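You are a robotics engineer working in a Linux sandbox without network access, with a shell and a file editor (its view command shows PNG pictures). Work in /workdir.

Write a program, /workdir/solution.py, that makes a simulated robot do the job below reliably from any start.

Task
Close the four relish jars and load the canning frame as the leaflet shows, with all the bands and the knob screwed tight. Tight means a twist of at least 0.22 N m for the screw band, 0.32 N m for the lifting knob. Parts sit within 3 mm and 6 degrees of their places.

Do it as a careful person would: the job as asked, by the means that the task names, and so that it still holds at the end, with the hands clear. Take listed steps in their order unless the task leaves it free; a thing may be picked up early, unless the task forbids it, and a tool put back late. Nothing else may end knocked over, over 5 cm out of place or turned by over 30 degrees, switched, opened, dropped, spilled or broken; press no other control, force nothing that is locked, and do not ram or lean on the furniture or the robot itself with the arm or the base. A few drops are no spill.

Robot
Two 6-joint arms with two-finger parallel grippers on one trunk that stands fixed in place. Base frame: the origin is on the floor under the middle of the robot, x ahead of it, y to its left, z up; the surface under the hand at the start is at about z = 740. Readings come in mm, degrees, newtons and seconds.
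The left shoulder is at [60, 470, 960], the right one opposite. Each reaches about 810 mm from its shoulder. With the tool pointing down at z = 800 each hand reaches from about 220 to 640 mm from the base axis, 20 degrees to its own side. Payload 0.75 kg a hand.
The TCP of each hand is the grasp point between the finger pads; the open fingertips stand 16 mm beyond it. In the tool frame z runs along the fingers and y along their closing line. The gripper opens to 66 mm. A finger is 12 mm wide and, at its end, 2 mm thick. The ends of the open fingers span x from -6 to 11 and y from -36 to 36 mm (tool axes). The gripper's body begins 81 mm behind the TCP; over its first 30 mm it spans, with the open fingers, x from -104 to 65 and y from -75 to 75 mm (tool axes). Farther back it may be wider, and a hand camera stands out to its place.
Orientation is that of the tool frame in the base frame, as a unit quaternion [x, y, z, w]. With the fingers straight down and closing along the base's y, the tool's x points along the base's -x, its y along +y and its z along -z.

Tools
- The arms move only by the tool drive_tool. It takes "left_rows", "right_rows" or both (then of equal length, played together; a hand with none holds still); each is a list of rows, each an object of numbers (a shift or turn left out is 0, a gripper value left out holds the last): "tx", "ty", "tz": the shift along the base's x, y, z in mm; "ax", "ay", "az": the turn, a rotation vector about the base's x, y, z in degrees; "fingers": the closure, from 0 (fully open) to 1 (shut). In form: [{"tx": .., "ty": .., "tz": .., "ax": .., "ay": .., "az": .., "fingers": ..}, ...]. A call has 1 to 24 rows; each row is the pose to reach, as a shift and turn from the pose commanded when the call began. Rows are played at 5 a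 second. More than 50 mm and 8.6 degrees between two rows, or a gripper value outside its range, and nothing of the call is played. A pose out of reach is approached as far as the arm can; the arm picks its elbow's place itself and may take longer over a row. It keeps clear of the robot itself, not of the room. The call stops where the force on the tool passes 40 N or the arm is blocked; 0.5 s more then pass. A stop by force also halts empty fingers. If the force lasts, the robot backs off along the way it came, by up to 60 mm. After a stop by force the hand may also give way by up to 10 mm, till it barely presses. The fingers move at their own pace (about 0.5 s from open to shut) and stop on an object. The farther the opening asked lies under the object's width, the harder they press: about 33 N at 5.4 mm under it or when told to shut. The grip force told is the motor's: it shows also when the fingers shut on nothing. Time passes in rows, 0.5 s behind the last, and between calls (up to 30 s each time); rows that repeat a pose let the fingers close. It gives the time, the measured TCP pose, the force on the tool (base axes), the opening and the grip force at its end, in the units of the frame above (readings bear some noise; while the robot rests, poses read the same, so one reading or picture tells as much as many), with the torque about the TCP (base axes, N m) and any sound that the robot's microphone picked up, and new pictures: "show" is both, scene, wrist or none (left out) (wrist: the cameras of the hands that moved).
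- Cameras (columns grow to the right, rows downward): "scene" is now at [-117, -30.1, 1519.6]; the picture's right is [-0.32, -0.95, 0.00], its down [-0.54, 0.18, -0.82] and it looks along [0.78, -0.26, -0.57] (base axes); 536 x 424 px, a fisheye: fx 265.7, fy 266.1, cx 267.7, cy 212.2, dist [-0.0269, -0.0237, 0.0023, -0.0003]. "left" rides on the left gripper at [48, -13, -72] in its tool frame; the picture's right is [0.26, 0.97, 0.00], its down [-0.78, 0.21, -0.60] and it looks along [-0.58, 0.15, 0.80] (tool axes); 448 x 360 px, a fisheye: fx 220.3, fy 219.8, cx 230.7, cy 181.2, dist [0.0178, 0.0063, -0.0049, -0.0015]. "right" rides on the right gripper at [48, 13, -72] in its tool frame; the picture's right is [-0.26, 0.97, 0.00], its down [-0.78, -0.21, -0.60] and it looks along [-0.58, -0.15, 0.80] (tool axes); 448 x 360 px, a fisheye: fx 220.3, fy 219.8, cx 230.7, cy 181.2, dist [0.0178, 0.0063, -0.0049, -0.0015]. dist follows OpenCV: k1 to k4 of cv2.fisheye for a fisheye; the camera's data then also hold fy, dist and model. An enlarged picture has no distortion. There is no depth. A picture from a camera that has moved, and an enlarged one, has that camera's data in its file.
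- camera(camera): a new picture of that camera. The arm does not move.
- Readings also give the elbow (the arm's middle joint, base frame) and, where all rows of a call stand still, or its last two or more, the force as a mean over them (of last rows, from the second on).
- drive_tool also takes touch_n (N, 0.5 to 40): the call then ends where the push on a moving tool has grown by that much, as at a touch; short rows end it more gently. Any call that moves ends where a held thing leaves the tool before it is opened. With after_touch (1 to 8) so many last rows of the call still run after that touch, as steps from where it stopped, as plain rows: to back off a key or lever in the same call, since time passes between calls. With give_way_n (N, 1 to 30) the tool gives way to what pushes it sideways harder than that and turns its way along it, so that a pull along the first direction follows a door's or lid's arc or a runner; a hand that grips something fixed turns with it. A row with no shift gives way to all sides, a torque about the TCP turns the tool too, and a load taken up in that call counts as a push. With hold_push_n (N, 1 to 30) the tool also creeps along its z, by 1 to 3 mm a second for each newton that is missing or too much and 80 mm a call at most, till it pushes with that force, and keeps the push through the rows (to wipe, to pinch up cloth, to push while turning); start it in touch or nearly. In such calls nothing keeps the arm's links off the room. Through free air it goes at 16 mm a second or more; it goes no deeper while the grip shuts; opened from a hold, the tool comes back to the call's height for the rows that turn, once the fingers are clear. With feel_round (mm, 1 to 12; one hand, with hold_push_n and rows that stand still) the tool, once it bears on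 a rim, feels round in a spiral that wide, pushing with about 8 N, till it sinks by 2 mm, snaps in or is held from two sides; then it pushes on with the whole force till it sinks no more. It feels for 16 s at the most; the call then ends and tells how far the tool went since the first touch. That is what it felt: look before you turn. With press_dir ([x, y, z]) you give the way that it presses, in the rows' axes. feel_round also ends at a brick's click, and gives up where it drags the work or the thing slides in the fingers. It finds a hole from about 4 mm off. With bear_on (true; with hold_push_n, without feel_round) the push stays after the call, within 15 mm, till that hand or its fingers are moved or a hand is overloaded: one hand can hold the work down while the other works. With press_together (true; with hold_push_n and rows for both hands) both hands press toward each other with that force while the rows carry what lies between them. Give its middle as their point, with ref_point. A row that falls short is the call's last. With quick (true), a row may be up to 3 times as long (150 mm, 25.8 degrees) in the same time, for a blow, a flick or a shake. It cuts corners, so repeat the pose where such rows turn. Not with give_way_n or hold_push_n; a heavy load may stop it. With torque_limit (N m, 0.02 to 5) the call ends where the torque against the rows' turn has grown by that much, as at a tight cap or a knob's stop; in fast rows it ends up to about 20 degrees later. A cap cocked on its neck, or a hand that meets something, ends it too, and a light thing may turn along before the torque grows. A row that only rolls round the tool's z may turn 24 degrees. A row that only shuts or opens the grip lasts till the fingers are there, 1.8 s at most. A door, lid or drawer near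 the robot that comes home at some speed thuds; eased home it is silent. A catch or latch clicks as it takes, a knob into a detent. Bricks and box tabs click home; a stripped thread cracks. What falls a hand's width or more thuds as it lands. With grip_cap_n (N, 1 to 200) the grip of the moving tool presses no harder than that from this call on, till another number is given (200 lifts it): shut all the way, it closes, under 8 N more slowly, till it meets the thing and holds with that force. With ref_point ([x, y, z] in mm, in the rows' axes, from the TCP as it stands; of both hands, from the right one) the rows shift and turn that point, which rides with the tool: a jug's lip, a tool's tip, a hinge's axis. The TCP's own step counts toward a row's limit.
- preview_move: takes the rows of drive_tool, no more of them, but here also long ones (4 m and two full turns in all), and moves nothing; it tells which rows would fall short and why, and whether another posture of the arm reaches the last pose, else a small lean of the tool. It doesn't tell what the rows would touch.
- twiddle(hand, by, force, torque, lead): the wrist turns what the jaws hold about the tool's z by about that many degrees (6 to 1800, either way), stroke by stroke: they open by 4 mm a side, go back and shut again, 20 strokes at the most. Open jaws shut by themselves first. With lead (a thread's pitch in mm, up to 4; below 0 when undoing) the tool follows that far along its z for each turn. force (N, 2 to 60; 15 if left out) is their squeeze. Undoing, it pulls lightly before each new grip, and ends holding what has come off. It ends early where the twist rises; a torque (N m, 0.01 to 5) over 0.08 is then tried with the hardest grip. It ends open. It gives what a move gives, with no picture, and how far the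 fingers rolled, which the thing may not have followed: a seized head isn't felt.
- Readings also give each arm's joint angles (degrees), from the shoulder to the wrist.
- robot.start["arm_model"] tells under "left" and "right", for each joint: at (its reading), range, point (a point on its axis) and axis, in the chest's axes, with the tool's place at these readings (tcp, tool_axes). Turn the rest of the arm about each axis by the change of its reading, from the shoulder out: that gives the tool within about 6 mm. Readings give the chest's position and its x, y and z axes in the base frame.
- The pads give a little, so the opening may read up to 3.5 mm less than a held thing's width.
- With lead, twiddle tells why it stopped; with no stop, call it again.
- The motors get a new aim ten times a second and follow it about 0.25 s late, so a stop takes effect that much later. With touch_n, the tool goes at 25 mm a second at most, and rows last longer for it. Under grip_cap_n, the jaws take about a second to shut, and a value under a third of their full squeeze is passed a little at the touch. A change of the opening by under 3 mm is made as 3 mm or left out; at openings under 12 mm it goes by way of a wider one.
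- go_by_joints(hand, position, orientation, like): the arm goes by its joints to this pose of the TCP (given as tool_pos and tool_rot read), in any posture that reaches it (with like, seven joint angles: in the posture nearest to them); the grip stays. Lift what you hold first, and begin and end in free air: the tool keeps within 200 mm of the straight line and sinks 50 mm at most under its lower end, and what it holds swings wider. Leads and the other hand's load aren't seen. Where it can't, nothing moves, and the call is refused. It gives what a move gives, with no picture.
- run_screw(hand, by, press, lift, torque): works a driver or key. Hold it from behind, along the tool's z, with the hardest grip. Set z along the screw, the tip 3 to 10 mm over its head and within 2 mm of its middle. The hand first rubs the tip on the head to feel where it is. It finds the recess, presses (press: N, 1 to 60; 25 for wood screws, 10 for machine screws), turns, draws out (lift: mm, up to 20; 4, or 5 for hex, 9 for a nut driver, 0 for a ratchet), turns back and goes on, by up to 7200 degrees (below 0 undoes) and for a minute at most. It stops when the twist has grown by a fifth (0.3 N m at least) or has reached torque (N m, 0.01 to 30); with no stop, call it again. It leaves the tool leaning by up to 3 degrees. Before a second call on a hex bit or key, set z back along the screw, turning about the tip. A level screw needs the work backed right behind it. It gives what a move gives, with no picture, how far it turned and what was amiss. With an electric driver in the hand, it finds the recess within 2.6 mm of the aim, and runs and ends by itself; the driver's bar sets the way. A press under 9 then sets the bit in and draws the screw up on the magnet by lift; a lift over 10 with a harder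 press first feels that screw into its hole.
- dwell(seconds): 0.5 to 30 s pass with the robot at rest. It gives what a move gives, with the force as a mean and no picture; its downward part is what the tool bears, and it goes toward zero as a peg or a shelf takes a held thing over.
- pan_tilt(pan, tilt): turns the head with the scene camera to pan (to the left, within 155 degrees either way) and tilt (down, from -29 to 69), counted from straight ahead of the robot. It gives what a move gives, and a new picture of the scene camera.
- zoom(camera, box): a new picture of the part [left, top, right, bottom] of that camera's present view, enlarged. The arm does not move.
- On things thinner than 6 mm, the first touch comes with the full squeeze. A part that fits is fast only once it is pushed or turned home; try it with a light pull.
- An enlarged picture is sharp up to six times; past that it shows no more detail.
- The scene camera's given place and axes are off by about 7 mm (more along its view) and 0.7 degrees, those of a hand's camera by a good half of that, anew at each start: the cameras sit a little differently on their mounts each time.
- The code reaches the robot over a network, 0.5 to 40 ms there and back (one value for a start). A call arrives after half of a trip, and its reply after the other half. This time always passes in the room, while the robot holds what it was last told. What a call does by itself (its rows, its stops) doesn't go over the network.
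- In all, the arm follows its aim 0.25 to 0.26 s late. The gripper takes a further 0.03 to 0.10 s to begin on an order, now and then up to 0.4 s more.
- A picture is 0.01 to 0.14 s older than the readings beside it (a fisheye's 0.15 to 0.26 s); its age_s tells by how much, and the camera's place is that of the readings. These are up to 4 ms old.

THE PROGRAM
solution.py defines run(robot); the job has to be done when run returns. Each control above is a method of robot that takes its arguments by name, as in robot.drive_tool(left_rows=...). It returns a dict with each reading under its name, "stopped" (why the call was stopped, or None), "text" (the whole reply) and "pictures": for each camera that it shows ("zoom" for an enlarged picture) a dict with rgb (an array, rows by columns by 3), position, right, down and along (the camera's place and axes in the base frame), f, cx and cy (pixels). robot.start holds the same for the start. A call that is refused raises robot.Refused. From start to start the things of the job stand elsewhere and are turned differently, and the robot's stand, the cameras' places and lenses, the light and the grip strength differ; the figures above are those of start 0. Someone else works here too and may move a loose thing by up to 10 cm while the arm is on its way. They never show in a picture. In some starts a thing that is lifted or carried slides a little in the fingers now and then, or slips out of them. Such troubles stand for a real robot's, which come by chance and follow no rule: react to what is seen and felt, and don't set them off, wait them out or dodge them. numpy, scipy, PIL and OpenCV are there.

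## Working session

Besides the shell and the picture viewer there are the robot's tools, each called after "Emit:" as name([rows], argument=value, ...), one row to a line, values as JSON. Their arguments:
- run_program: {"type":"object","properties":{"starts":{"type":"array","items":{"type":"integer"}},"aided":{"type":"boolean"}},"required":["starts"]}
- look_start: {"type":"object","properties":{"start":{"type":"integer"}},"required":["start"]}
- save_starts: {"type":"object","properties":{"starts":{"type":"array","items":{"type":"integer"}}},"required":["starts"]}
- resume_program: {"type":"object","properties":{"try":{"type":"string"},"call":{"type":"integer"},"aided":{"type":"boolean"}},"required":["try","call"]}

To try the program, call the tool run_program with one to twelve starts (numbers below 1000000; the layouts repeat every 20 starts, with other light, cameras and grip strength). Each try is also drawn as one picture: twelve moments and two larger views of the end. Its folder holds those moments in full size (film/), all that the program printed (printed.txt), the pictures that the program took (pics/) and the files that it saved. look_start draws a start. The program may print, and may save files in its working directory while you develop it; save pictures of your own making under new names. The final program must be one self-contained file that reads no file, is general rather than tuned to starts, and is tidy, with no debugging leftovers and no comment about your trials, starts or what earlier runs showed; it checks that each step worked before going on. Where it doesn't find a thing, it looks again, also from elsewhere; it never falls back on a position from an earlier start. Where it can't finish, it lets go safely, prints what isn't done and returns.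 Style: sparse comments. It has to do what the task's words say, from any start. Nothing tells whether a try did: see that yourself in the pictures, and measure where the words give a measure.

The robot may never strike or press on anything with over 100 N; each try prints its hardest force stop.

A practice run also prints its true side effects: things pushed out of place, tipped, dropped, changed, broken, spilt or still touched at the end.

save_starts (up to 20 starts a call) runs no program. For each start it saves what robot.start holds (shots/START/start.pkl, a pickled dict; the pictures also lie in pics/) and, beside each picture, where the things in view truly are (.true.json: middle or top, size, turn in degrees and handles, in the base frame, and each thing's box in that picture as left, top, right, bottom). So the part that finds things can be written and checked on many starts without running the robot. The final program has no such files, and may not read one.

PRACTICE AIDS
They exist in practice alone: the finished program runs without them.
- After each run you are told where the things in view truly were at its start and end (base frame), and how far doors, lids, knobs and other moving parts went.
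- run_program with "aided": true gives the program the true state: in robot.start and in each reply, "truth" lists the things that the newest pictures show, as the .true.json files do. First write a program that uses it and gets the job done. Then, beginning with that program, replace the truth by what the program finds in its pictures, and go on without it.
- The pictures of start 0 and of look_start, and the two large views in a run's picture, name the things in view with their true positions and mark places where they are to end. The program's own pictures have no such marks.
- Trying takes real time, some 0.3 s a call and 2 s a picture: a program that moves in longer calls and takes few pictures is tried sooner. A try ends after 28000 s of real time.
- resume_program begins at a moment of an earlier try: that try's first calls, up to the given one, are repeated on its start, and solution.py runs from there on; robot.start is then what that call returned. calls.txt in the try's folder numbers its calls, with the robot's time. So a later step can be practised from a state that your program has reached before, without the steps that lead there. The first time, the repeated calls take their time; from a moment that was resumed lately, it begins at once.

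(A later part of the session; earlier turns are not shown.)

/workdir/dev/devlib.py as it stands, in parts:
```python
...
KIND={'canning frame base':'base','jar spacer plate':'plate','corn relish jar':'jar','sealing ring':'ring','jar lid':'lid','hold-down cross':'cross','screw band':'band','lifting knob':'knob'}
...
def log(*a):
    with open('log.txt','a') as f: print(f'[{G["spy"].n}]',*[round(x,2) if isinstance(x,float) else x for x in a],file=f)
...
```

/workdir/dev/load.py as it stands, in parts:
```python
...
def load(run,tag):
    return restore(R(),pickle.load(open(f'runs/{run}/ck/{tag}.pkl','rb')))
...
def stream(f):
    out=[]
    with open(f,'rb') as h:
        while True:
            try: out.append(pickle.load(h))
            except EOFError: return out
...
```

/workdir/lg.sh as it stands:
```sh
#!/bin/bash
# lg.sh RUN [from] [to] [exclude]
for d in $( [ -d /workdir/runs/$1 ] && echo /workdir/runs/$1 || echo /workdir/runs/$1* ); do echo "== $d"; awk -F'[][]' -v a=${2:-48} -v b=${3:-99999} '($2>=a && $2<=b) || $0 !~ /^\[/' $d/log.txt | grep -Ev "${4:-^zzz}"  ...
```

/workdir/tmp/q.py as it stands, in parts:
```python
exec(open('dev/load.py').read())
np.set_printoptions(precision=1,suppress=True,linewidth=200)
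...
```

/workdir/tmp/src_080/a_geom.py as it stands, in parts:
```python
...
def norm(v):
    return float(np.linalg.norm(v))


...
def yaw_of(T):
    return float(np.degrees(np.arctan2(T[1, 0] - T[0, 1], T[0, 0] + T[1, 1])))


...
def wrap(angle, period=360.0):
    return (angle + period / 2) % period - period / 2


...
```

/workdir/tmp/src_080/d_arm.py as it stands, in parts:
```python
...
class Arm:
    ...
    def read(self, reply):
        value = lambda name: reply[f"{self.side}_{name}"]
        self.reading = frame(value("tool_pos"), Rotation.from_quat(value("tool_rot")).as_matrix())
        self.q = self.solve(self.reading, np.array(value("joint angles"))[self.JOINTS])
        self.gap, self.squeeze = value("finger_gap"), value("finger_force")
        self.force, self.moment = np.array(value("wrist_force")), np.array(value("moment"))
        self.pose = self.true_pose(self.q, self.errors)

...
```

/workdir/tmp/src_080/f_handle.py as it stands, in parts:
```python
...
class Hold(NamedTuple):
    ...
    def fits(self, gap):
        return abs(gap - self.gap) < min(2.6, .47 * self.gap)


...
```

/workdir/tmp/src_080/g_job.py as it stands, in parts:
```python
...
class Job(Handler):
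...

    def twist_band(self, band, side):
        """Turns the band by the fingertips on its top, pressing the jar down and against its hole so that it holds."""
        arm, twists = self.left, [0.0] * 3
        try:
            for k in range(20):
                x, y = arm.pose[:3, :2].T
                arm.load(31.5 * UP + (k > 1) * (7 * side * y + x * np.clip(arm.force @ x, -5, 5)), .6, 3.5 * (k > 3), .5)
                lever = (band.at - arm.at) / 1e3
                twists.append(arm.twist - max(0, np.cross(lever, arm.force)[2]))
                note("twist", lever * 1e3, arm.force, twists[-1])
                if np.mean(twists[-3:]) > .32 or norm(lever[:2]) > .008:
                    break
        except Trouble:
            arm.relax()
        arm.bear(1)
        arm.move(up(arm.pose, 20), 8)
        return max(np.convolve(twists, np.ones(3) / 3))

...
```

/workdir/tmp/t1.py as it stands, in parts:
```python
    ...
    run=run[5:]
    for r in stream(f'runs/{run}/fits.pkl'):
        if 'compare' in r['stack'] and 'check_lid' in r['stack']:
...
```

```bash
cd /workdir && ./lg.sh 080_start161 75 160 'JUDGE|^ ' | cut -c1-150 | head -40; ./lg.sh 080_start163 95 215 'JUDGE|^ ' | cut -c1-150 | head -50; ./lg.sh 080_start162 60 100 'JUDGE|^ ' | cut -c1-150
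```

```text
== /workdir/runs/080_start161
[77] m base 0.94 [-0.5 -0.5 1.1 -0.3] err [4.8 -0.9 1.1] yaw 0.5
[77] fetch plate [610.6 146. 740. ] left True G(-15,45,180,-14.379420105549976)
[83] m plate 0.96 [-0.2 0.8 1.5 0.3] err [5.4 4.9 1.5] yaw 0.7
[85] m plate 0.86 [0.4 0.4 1. 0. ] err [5.7 5.3 1. ] yaw 0.7
[92] at grasp plate G(-15,45,180,-14.379420105549976) [-0. 0.7 0.2] [-0.3 1.1 0.7]
[95] grip plate 0.70 [0.6 -1.1 2.2 0.1] err [5.5 4.2 1.5] yaw 0.7 [-22.5 1. 37.8]
[95] grip plate 0.71 [0.5 -1.1 2.3 0.1] err [5.4 4.2 1.6] yaw 0.7 [-22.4 1.1 37.7]
[98] grip plate 0.70 [0.2 -0.4 0.4 0.2] err [5.3 3.7 0.7] yaw 0.9 [-22. 1.3 37.8]
[98] grip plate 0.71 [0.2 -0.4 0.4 0.2] err [5.3 3.7 0.7] yaw 0.9 [-22. 1.3 37.7]
[99] m base 0.88 [-0.1 -0.1 0.5 0.3] err [5.7 3.9 0.5] yaw 0.9 | held 0.65 [-0.2 -0.1 -0.3] err [5.1 3.5 0.4] tilt 1/0 yaw 0.9
[101] m base 0.95 [0.3 -0.1 0.2 0. ] err [6. 3.9 0.2] yaw 0.9 | held 0.68 [0.5 0.1 -0.1] err [5.2 3.4 0.1] yaw 0.8
[108] peck plate [0. 0.] [-0.5 0.8 73. ] [1. -1.7 -2.2]
[118] home plate [1.4 -1.1 0.5] [-4.2 6. 6.4]
[122] m plate 0.20 [-1.3 1. -4.1 1.7] err [5.5 4.5 -4.1] tilt 2/0 yaw -39.7
[122] m plate 0.22 [-1. -1.2 -3.2 2. ] err [5.6 3.4 -3.2] tilt 2/0 yaw -32.4
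[122] m plate 0.17 [0.3 0.3 -1.7 2.6] err [6.2 4.3 -1.7] yaw -24.8
[122] m plate 0.22 [0.2 -0.2 2.2 3.6] err [5.9 4.1 2.2] tilt 1/0 yaw -16.9
[122] m plate 1.00 [-0.1 0.2 0.2 13.5] err [5.9 4. 0.2] yaw 0.1
[122] m plate 1.00 [-0.1 0.2 0.2 6.5] err [5.9 4. 0.2] yaw 0.1
[122] m plate 1.00 [-0.1 0.2 0.2 -0.5] err [5.9 4. 0.2] yaw 0.1
[122] m plate 1.00 [-0.1 0.2 0.2 -7.5] err [5.9 4. 0.2] yaw 0.1
[122] m plate 1.00 [-0.1 0.2 0.3 -14.5] err [5.9 4. 0.3] yaw 0.1
[122] m plate 0.23 [0.4 -0.5 -2.1 1.7] err [6.2 3.8 -2.1] tilt 1/0 yaw 23.3
[122] m plate 0.23 [-1.1 -2. -0.4 -3.8] err [5.5 3.2 -0.5] tilt 3/0 yaw 24.8
[122] m plate 0.23 [-1.1 -0.7 -4.6 3.6] err [5.6 3.6 -4.6] tilt 2/0 yaw 39.2
[122] m plate 0.19 [-0.8 0.9 -4.7 -3.6] err [5.7 4.4 -4.7] tilt 1/0 yaw 39.0
[122] m plate 1.00 [-0.5 0.6 0.2 -0.5] err [5.9 4. 0.2] yaw 0.1
[122] sits plate [1.4 -2.1 0.5] [0.2 -0.3]
[122] plate yaw 7.44
[122] TROUBLE the plate does not sit as it should ['check_plate', 'detach']
[130] stock [1, 4, 4, 1, 4, 1, 4, 1]
[130] fetch plate [550.6 -39. 751.1] left True G(-60,40,180,-52.89763245364065)
[133] m plate 0.98 [-0. -0.7 -4. -0. ] err [5.1 3.6 1.1] yaw -0.1
[135] m plate 0.87 [0.6 0.1 -0.3 -0. ] err [5.7 3.7 0.9] yaw -0.1
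[145] at grasp plate G(-60,40,180,-52.89763245364065) [-0.2 0. 0.1] [-3.5 3.9 1.4]
[148] grip plate 0.69 [-0.7 -0. 0.1 -0.7] err [5.3 3.7 0.4] tilt 1/0 yaw 0.2 [-22.4 1.1 40.7]
[148] grip plate 0.69 [-0.7 -0. 0.1 -0.7] err [5.3 3.7 0.4] tilt 1/0 yaw 0.2 [-22.4 1.1 40.7]
[150] grip plate 0.72 [0.8 -0.4 0.1 -0. ] err [4.9 3.4 0.7] tilt 2/1 yaw 0.6 [-21.7 0.6 41.1]
[150] grip plate 0.72 [0.8 -0.4 0.1 -0. ] err [4.9 3.4 0.7] tilt 2/1 yaw 0.6 [-21.7 0.6 41.1]
== /workdir/runs/080_start163
[95] grip plate 0.77 [-0.4 0.1 0.1 0.1] err [3.6 3.6 1. ] yaw -0.0 [-15.1 0.3 41.9]
[95] grip plate 0.77 [-0.4 0.1 0.1 0.1] err [3.6 3.6 1. ] yaw -0.0 [-15.1 0.3 41.9]
[96] m base 0.35 [-0.8 -0.3 -1.9 -0.2] err [1.4 31.7 -1.9] yaw 1.0 | held 0.75 [-0.1 0.1 0.1] err [3.6 3.7 1. ] yaw -0.1
[96] m base 0.39 [6.3 -6.6 -1.8 -8.2] err [1.4 27.4 -1.8] yaw 1.0 | held 0.75 [-0.1 0.1 0.1] err [3.6 3.7 1. ] yaw -0.1
[96] m base 0.22 [-2.1 -1.9 0.1 1.7] err [9. 30.2 0.1] yaw -5.0 | held 0.75 [-0.1 0.1 0. ] err [3.6 3.7 1. ] yaw -0.1
[96] m base 0.07 [0. -2.1 -0.1 4.7] err [9.2 33.1 -0.1] yaw 22.0 | held 0.77 [-0. 0.1 0. ] err [3.6 3.7 1. ] yaw -0.1
[96] m base 0.74 [-4.5 -15.3 1.6 14.7] err [4.7 4.8 1.6] yaw -0.1 | held 0.77 [-0.1 0.1 0. ] err [3.6 3.7 1. ] yaw -0.1
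[98] m base 0.81 [-1. -1. 0.2 0.6] err [3.6 3.8 0.2] yaw 0.5 | held 0.75 [0.5 -0.4 0.1] err [3.4 4.1 0.5] yaw 0.8
[108] peck plate [0. 0.] [-0.2 -0.1 74.8] [1.4 -1.1 -1.2]
[113] home plate [0.5 -0.3 8.3] [-4.7 4.2 7.8]
[118] TROUBLE the plate can't be placed as it is held ['place_plate', 'bring']
[126] set down plate [1.8 -0.6 1.9] [-2.6 2.1 5.6]
[135] stock [1, 4, 4, 1, 4, 1, 4, 1]
[135] fetch plate [564.9 241.8 740. ] left True G(-90,35,180,-54.206779940873545)
[138] m plate 0.96 [0.2 1. 2.1 0. ] err [3.1 3.8 2.1] yaw 0.2
[140] m plate 0.86 [0.1 0.5 2.2 0.2] err [3.2 4.3 2.2] yaw 0.4
[145] at grasp plate G(-90,35,180,-54.206779940873545) [-0.3 -0.4 -1.1] [-4.5 1.9 1.4]
[148] grip plate 0.70 [-0. -0.3 2.3 -0.2] err [3.5 3.9 2.2] tilt 1/0 yaw 0.8 [-17.5 -0. 40.1]
[148] grip plate 0.70 [-0.1 -0.3 2.4 -0.2] err [3.5 4. 2.3] tilt 1/0 yaw 0.8 [-17.4 0. 40. ]
[151] grip plate 0.76 [-0. -0. -0. 0.] err [3.8 3.6 0.7] yaw 0.4 [-17.4 0. 40.1]
[151] grip plate 0.76 [-0. -0. -0. 0.] err [3.8 3.6 0.7] yaw 0.4 [-17.4 0. 40.1]
[152] m base 0.79 [-1.3 0. 0.2 -0.1] err [1.1 4.6 0.2] yaw 0.5 | held 0.74 [-0.1 0.2 0.1] err [3.8 3.7 0.8] tilt 1/0 yaw 0.4
[154] m base 0.79 [-0.4 -0. -0.3 0. ] err [0.7 4.6 -0.3] yaw 0.5 | held 0.74 [0.4 -0.2 -0.3] err [3.2 3.5 0.3] tilt 1/0 yaw 0.3
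[165] peck plate [0. 0.] [0. 0.7 72.7] [-3.8 4.3 1.6]
[173] home plate [1.9 -1.9 0.7] [-5.3 4. 7.8]
[179] m plate 0.17 [0.8 1.6 -2.6 1.5] err [4.5 6.3 -2.6] tilt 3/0 yaw -39.3
[179] m plate 0.19 [2.2 0.2 -3.8 -0.8] err [5.3 5.7 -3.8] tilt 1/0 yaw -34.5
[179] m plate 0.16 [2. -0.2 -1.3 -2.3] err [5.3 5.5 -1.3] tilt 1/0 yaw -29.0
[179] m plate 0.18 [0.6 -0.5 6.6 3.7] err [4.5 5.4 6.6] tilt 3/0 yaw -16.1
[179] m plate 0.98 [2.2 0.3 3.8 13.2] err [4.9 5.6 3.8] tilt 1/0 yaw 0.5
[179] m plate 0.97 [2.2 0.4 3.8 6.2] err [4.9 5.6 3.8] tilt 1/0 yaw 0.5
[179] m plate 0.97 [2.2 0.4 3.8 -0.8] err [4.9 5.6 3.8] tilt 1/0 yaw 0.5
[179] m plate 0.98 [2.1 0.3 3.8 -7.8] err [4.9 5.7 3.8] yaw 0.5
[179] m plate 0.97 [2.2 0.4 3.8 -14.8] err [4.9 5.6 3.8] tilt 1/0 yaw 0.5
[179] m plate 0.19 [2.3 0. 1.9 0.2] err [5.3 5.7 1.9] tilt 1/0 yaw 22.4
[179] m plate 0.14 [1.4 -0.7 0.6 -3.1] err [2.5 6. 0.6] tilt 4/0 yaw 26.1
[179] m plate 0.19 [1.5 0.3 -1.7 -0.9] err [4.9 5.6 -1.7] tilt 1/0 yaw 35.4
[179] m plate 0.16 [0.3 2.4 -0.8 -0.1] err [4.3 6.7 -0.9] tilt 4/0 yaw 43.2
[179] m plate 0.97 [-0.1 0.4 3.8 -0.8] err [4.9 5.6 3.8] tilt 1/0 yaw 0.5
[179] sits plate [-0.4 -1.5 3.2] [-0.2 -0.6]
[179] plate yaw -6.23
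[179] TROUBLE the plate does not sit as it should ['check_plate', 'detach']
[186] stock [1, 4, 4, 1, 4, 1, 4, 1]
[186] fetch plate [584.6 15.9 750.7] left True G(-30,35,180,-28.998688402698335)
[190] m plate 0.97 [0.8 -0.6 -4.3 0.1] err [2.8 4.7 0.5] yaw 0.1
[192] m plate 0.86 [0.4 0. 0.2 0. ] err [3.2 4.8 0.7] yaw 0.1
[198] at grasp plate G(-30,35,180,-28.998688402698335) [0.7 0.3 -1.9] [-5.1 5.5 1.6]
[201] grip plate 0.76 [-0. -0.2 -0.2 0.2] err [3.2 4.4 0.4] tilt 1/1 yaw 0.2 [-19.1 0.2 41.1]
[201] grip plate 0.76 [-0. -0.2 -0.2 0.1] err [3.2 4.4 0.4] tilt 1/1 yaw 0.2 [-19.1 0.2 41.1]
== /workdir/runs/080_start162
[62] table right [1.4 1. 1. ] [1.1 0.2 9.6]
[62] rails [426.7 47.7 740. ] 
[62] jar [419.5 334.4 740. ] err [2.5 0.4 -0.5]
[62] jar [497.8 443.4 740. ] err [2.8 0.4 -0.5]
[62] jar [606.2 321.1 740. ] err [3.2 -0.9 -0.5]
[62] jar [730.8 337.8 740. ] err [4.8 -1.2 -0.5]
[62] band [402.3 -174.7 740. ] err [-0.7 -3.7 0.5]
[62] band [680.7 -447.3 740. ] 
[62] band [682.3 -355.9 740. ] 
[62] band [582.5 -347. 740. ] 
[62] knob [507.7 -193.9 740. ] 
[62] ring [432.7 223.1 738.6] err [2.7 -0.9 -1.4]
[62] ring [426.7 85.5 747.5] err [1.7 -1.5 -0.5]
[62] ring [424.1 -68.5 747.3] err [1.1 -2.5 -0.7]
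[62] ring [426.8 6.8 747. ] err [1.8 -2.2 -1. ]
[62] lid [489.4 -259.1 740. ] err [-0.6 -5.1 0. ]
[62] lid [403.4 -500.1 740. ] err [-1.6 -6.1 0. ]
[62] lid [524.8 -512.1 740. ] err [-1.2 -7.1 0. ]
[62] lid [438.1 -382.7 740. ] err [-0.9 -5.7 0. ]
[62] base [558.1 -23.3 740. ] err [2.1 -3.3 0. ] yaw -0.2
[62] plate [580.3 174.8 740. ] err [2.3 -2.2 0. ] yaw -0.5
[62] cross [630.8 -235.1 740. ] err [0.8 -5.1 0. ] yaw -0.2
[62] leaflet [-300.6 137.4]
[62] CHECKPOINT begun clock 135.5 real 377
[62] fetch plate [580.3 174.8 740. ] left True G(-45,40,180,-51.48093602211921)
[68] m plate 0.96 [-0.2 0.5 1.8 0. ] err [3.3 -1.7 1.8] yaw -0.5
[70] m plate 0.85 [0. 0.1 1.5 0. ] err [3.4 -1.5 1.5] yaw -0.5
[78] at grasp plate G(-45,40,180,-51.48093602211921) [0.5 0. -0.8] [-1. -0.3 1.6]
[81] grip plate 0.72 [-1.7 0.6 1. -6.9] err [3.6 -1.1 0.8] yaw -0.3 [-22.5 0.8 38.2]
[81] grip plate 0.70 [-1.7 0.6 1. -6.9] err [3.6 -1.1 0.9] yaw -0.3 [-22.5 0.8 38.1]
[81] TROUBLE the plate can't be placed as it is held ['place_plate', 'bring']
[90] set down plate [1.5 -0.7 1.6] [-2.5 0.5 6.6]
[100] stock [1, 4, 4, 1, 4, 1, 4, 1]
[100] fetch plate [564.3 189.3 740. ] left True G(30,40,180,60.9316969855991)
```

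```bash
cd /workdir && python - <<'E'
import re
for run in ('080_start168','080_start167','080_start165'):
    cur=[]; print(run); k=0
    for l in open(f'runs/{run}/log.txt'):
        if '] twist' in l:
            v=[float(x) for x in re.findall(r'-?\d+\.?\d*',l.split('twist')[1])]; cur.append(v)
        elif '] turn band' in l: last=l.strip()[-40:]
        elif '] tight' in l and cur:
            k+=1
            if k<9: print(l.strip(),'|',' '.join(f'{int(v[-1]*100)}' for v in cur),'| F',cur[-1][3:6],'lever',cur[-1][:2])
            cur=[]
        elif 'STOP' in l: print(l.strip()[:100])
E
```

```text
080_start168
[592] STOP stopped in row 17 (left hand): the held thing left the tool; the commanded pose is now th
[1124] tight 0.18 | -2 0 -12 -15 6 9 12 14 19 22 10 | F [0.2, 4.6, 30.0] lever [6.3, 6.6]
[1149] STOP stopped in row 1 (left hand): the force on the tool passed its limit at 40 N (the readin
[1151] tight 0.21 | 1 -2 7 6 22 21 20 23 18 | F [-0.4, -6.2, 28.8] lever [-0.9, -4.3]
[1183] tight 0.23 | 0 4 -3 -7 7 13 9 8 21 28 19 | F [2.6, 5.4, 26.8] lever [4.6, 6.9]
[1217] tight 0.26 | 6 1 1 5 21 21 21 18 23 16 21 33 25 15 19 24 25 27 24 28 | F [3.8, -9.4, 32.8] lever [-2.6, -4.2]
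[1247] tight 0.26 | 2 -2 -8 -12 -1 19 10 8 8 25 25 7 15 20 | F [-1.8, 5.9, 31.6] lever [7.3, 4.0]
[1404] tight 0.21 | -1 1 -13 -17 1 8 16 7 20 23 18 21 13 | F [-1.1, 6.3, 28.3] lever [7.4, 6.2]
[1444] tight 0.3 | -2 9 7 3 16 22 16 20 26 32 30 30 24 20 21 19 21 24 23 26 | F [1.4, -9.4, 28.7] lever [-2.9, -4.3]
[1616] tight 0.25 | -3 0 -11 -11 9 8 9 12 17 27 25 22 15 23 15 19 22 17 18 28 | F [0.6, 8.9, 37.4] lever [8.0, 1.5]
[2028] STOP stopped in row 1 (left hand): the force on the tool passed its limit at 41 N (the readin
080_start167
[992] tight 0.19 | 5 9 2 -4 9 12 6 22 18 16 14 17 8 17 | F [-4.3, 3.9, 33.5] lever [5.5, 8.4]
[1021] tight 0.29 | 0 3 5 8 20 18 26 22 26 31 28 26 24 27 25 30 24 | F [7.7, -7.4, 37.2] lever [1.5, -8.0]
[1051] tight 0.29 | 6 3 -3 -7 12 8 12 18 16 23 28 23 | F [3.0, 4.6, 36.4] lever [1.8, 7.9]
[1200] STOP stopped in row 1 (left hand): the force on the tool passed its limit at 41 N (the readin
[1202] tight 0.26 | 4 1 -2 -7 12 14 16 16 18 25 27 28 25 17 | F [-3.4, 5.3, 28.7] lever [3.9, 5.9]
[1242] tight 0.28 | -1 2 5 9 23 24 20 24 24 24 24 26 28 28 24 28 20 23 19 22 | F [6.3, -7.8, 34.2] lever [-1.5, -6.6]
[1277] tight 0.28 | -2 4 -5 2 7 12 11 18 26 17 22 22 28 30 27 18 | F [-5.9, 6.1, 29.3] lever [5.4, 5.9]
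[1438] tight 0.28 | -2 3 -1 -7 2 9 26 16 19 20 27 30 4 21 21 28 28 27 25 | F [-5.1, 7.3, 31.2] lever [7.7, 2.7]
[1468] tight 0.28 | -1 3 -1 4 18 22 18 26 22 22 22 28 27 28 23 | F [3.1, -7.8, 29.2] lever [0.3, -8.2]
080_start165
[899] tight 0.31 | 16 1 -1 4 13 15 27 27 30 32 31 27 26 21 16 26 35 30 24 23 | F [4.4, 5.3, 31.5] lever [0.8, 2.7]
[1060] tight 0.28 | 4 7 -5 -10 -2 16 22 26 30 23 26 23 20 18 30 31 22 21 22 22 | F [1.7, 4.7, 33.7] lever [1.5, 4.2]
[1092] tight 0.28 | 0 2 4 2 10 12 16 16 13 19 16 14 28 20 26 21 25 18 31 28 | F [2.0, -10.3, 31.0] lever [-0.1, -4.1]
[1128] tight 0.29 | 5 1 1 -4 14 20 26 27 20 28 31 28 26 18 17 18 34 26 25 21 | F [3.8, 5.2, 32.3] lever [-0.5, 5.9]
[1280] tight 0.3 | 6 6 -1 -13 11 14 18 26 22 30 24 27 19 16 26 38 27 27 24 17 | F [7.1, 4.4, 31.7] lever [2.4, 3.5]
[1429] tight 0.35 | 3 -4 7 -3 15 5 20 23 32 35 28 26 22 15 17 38 33 33 | F [6.5, 7.2, 29.1] lever [-0.3, 2.7]
```

```bash
cd /workdir && for d in runs/07[469]_* runs/068_*; do echo "${d#runs/}: $(grep '\] tight' $d/log.txt | awk 'NF==3{printf "%s ", $3}')"; done | grep -E '0\.2|0\.1' 
```

```text
074_start44: 0.33 0.33 0.29 0.33 0.35 
074_start49: 0.29 0.31 0.29 0.32 0.25 0.31 0.26 0.35 
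074_start57: 0.24 0.36 0.32 0.35 0.32 
074_start63: 0.28 0.32 0.3 0.32 0.31 0.25 0.27 0.27 0.29 
074_start64: 0.32 0.32 0.31 0.29 0.31 
076_start123: 0.2 0.33 0.31 0.3 0.27 0.28 0.28 
076_start129: 0.28 0.3 0.31 0.24 0.32 0.24 0.3 
079_start142: 0.3 0.28 0.3 0.18 0.27 0.27 0.3 0.23 0.25 0.25 0.29 
068_start25: 0.34 0.29 0.33 0.32 0.32 
068_start28: 0.29 0.29 0.33 0.33 0.32 0.33 
068_start31: 0.23 0.32 0.21 0.33 0.29 0.32 0.3 
068_start39: 0.32 0.32 0.33 0.28 0.33 
```

```bash
cd /workdir && cat > tmp/tw.py <<'E'
exec(open('dev/load.py').read())
import re
for run in sys.argv[1:]:
    F=stream(f'runs/{run}/fits.pkl'); TRC=stream(f'runs/{run}/trace.pkl'); print(run)
    segs=[]; cur=[]
    for t in TRC:
        if 'twist_band' in t['stack']: cur.append(t)
        elif cur: segs.append(cur); cur=[]
    tight=[l.split()[2] for l in open(f'runs/{run}/log.txt') if '] tight' in l]
    for s,tt in zip(segs,tight):
        L=[t for t in s if t['stack'][t['stack'].index('twist_band')+1]=='load']; at=L[0]['at']
        a=[r for r in F if r['n']<s[0]['n']][-1]; b=[r for r in F if r['n']>s[-1]['n']][0]
        def g(r,k):
            c=[t for t in r['truth'] if KIND[t['name']]==k and (k=='base' or norm((np.array(t['centre'])-at)[:2])<20)]
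            return c[0] if c else None
        o=''
        for k in('band','jar','base'):
            x,y=g(a,k),g(b,k)
            o+=f" {k} "+(f"{wrap(y['yaw']-x['yaw']):4.0f} d{norm((np.array(y['centre'])-x['centre'])[:2]):.0f}" if x and y else '   ?   ')
        roll=wrap(yaw_of(L[-1]['pose'])-yaw_of(L[0]['pose'])); 
        rel=g(b,'band') and g(b,'jar') and wrap(g(b,'band')['yaw']-g(b,'jar')['yaw'])
        print(f"  {s[0]['n']} tight {tt} n{len(L)} roll {roll:.0f} tip moved {norm((L[-1]['at']-at)[:2]):.1f} |{o} rel {rel} N {np.mean([t['force'][2] for t in L[5:]]):.0f}")
E
python tmp/tw.py 080_start168 080_start167 080_start165 080_start169
```

```text
080_start168
  1110 tight 0.18 n11 roll 16 tip moved 9.9 | band  -12 d4 jar   -7 d4 base    0 d0 rel 143.0 N 31
  1140 tight 0.21 n10 roll 96 tip moved 4.8 | band  -18 d5 jar  -18 d5 base    0 d0 rel 143.0 N 24
  1169 tight 0.23 n11 roll 39 tip moved 9.3 | band  -10 d5 jar   -9 d5 base    0 d0 rel 142.0 N 32
  1193 tight 0.26 n20 roll -115 tip moved 4.1 | band  -16 d4 jar  -14 d4 base    0 d0 rel 140.0 N 31
  1230 tight 0.26 n14 roll -88 tip moved 10.4 | band   -8 d4 jar   -8 d4 base    0 d0 rel 140.0 N 32
  1389 tight 0.21 n13 roll -30 tip moved 11.8 | band    ?    jar   -7 d4 base    0 d0 rel None N 31
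  1421 tight 0.3 n20 roll -119 tip moved 4.2 | band    ?    jar  -15 d5 base    0 d0 rel None N 31
  1593 tight 0.25 n20 roll -64 tip moved 10.9 | band    ?    jar  -16 d5 base    0 d0 rel None N 32
  1631 tight 0.26 n20 roll 149 tip moved 4.9 | band    ?    jar  -29 d5 base   -1 d0 rel None N 31
  1664 tight 0.26 n16 roll -29 tip moved 10.0 | band    ?    jar  -23 d5 base    0 d0 rel None N 31
  1693 tight 0.26 n20 roll 162 tip moved 4.5 | band    ?    jar  -23 d5 base    0 d0 rel None N 31
  1732 tight 0.26 n20 roll -70 tip moved 10.1 | band    ?    jar  -21 d6 base    0 d0 rel None N 32
  1767 tight 0.26 n20 roll -122 tip moved 3.7 | band    ?    jar  -24 d5 base    0 d0 rel None N 31
  1800 tight 0.26 n14 roll 26 tip moved 10.3 | band    ?    jar  -14 d4 base    0 d0 rel None N 32
  1828 tight 0.27 n20 roll -95 tip moved 4.7 | band    ?    jar  -17 d4 base    0 d1 rel None N 31
  2016 tight 0.14 n13 roll -113 tip moved 9.1 | band    ?    jar   -4 d2 base    0 d0 rel None N 28
  2065 tight 0.29 n20 roll -133 tip moved 3.4 | band    ?    jar  -21 d5 base    0 d1 rel None N 31
  2102 tight 0.29 n12 roll -69 tip moved 10.8 | band    ?    jar   -7 d4 base    0 d1 rel None N 32
080_start167
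  974 tight 0.19 n14 roll -87 tip moved 12.5 | band    ?    jar   -5 d3 base    0 d0 rel None N 31
  1002 tight 0.29 n17 roll -60 tip moved 7.2 | band    ?    jar  -26 d5 base    0 d0 rel None N 32
  1037 tight 0.29 n12 roll -125 tip moved 9.7 | band    ?    jar  -10 d5 base    0 d0 rel None N 32
  1186 tight 0.26 n15 roll -144 tip moved 8.5 | band    ?    jar   -8 d3 base    0 d0 rel None N 29
  1219 tight 0.28 n20 roll -120 tip moved 5.2 | band    ?    jar  -27 d5 base    0 d0 rel None N 31
  1259 tight 0.28 n16 roll -82 tip moved 9.9 | band    ?    jar  -11 d4 base    0 d0 rel None N 32
  1417 tight 0.28 n19 roll -104 tip moved 10.2 | band  -17 d2 jar  -11 d2 base    0 d0 rel 89.0 N 32
  1450 tight 0.28 n15 roll -80 tip moved 7.8 | band  -25 d6 jar  -24 d6 base    0 d0 rel 88.0 N 31
  1480 tight 0.28 n12 roll -74 tip moved 9.6 | band  -13 d5 jar  -12 d5 base    0 d0 rel 87.0 N 31
  1649 tight 0.27 n18 roll -116 tip moved 11.0 | band    ?    jar   -6 d2 base    0 d0 rel None N 31
  1679 tight 0.27 n20 roll -139 tip moved 5.5 | band    ?    jar  -23 d5 base    0 d0 rel None N 31
  1715 tight 0.27 n13 roll -51 tip moved 9.8 | band    ?    jar  -10 d5 base    0 d0 rel None N 31
  1744 tight 0.27 n20 roll -124 tip moved 4.3 | band    ?    jar  -24 d4 base    0 d0 rel None N 31
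080_start165
  876 tight 0.31 n20 roll -147 tip moved 4.9 | band  -51 d1 jar  -45 d1 base    0 d1 rel 76.0 N 32
  1037 tight 0.28 n20 roll -29 tip moved 6.5 | band    ?    jar  -45 d3 base    0 d0 rel None N 31
  1070 tight 0.28 n20 roll -103 tip moved 3.9 | band    ?    jar  -52 d5 base    0 d1 rel None N 31
  1104 tight 0.29 n20 roll -84 tip moved 7.0 | band    ?    jar  -55 d5 base    0 d1 rel None N 31
  1257 tight 0.3 n20 roll -126 tip moved 5.6 | band    ?    jar  -49 d5 base    0 d1 rel None N 31
  1408 tight 0.35 n18 roll 134 tip moved 4.1 | band    ?    jar  -39 d1 base    0 d0 rel None N 31
080_start169
  1006 tight 0.33 n14 roll -119 tip moved 5.0 | band  -32 d4 jar  -26 d4 base    0 d0 rel -32.0 N 32
  1183 tight 0.33 n10 roll 66 tip moved 3.6 | band    ?    jar  -14 d1 base    0 d0 rel None N 32
  1330 tight 0.33 n16 roll 137 tip moved 4.0 | band    ?    jar  -34 d1 base    0 d1 rel None N 32
  1496 tight 0.33 n10 roll 40 tip moved 5.8 | band    ?    jar  -12 d3 base    0 d0 rel None N 31
```

```bash
cd /workdir && ls && wc -l src/*.py
```

```text
__pycache__
allmock.sh
dbg.py
dev
ed.py
final.py
last.sh
lg.sh
mk.sh
pic.py
pics
runs
shots
solution.py
src
start0
tmp
tr.py
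   126 src/a_geom.py
   228 src/b_shapes.py
   335 src/c_vision.py
   295 src/d_arm.py
   348 src/e_bench.py
   514 src/f_handle.py
   591 src/g_job.py
  2437 total
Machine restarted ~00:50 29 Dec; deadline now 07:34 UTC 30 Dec
Knob: catch at underside z115.4 (118.6 on tip), ~1760deg to seat, grip holds >0.63Nm; eccentric grip drags frame (059 ck s4 1740, end 1744)
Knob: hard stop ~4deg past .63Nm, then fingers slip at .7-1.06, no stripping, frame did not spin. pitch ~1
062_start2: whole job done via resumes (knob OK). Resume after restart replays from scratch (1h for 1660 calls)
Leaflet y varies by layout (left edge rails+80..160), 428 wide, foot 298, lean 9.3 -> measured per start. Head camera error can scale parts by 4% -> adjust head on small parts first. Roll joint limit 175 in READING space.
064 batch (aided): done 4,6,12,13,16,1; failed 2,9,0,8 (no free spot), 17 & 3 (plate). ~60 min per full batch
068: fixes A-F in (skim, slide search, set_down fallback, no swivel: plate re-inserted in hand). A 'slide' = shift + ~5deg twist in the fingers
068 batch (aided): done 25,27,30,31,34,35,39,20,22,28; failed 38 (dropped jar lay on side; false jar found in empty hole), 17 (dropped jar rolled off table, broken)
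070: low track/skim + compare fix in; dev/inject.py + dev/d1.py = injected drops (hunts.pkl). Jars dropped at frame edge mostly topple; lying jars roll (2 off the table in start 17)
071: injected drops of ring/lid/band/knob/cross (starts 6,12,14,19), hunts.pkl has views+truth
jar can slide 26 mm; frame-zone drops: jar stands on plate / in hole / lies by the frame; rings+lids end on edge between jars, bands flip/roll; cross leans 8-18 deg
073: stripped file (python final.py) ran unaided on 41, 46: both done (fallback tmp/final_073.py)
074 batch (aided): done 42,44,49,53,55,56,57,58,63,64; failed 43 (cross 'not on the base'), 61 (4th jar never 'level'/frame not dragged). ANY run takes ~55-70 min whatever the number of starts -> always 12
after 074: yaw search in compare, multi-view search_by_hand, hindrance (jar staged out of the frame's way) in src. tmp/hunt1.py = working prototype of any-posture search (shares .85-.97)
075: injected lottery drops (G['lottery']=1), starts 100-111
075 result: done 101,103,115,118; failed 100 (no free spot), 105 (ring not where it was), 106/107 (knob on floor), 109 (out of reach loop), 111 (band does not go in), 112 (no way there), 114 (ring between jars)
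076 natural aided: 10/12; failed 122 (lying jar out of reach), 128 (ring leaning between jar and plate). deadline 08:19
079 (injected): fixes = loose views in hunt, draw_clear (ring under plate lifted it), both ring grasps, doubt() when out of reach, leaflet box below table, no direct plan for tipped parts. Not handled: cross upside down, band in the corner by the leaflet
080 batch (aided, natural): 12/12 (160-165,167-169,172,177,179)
```

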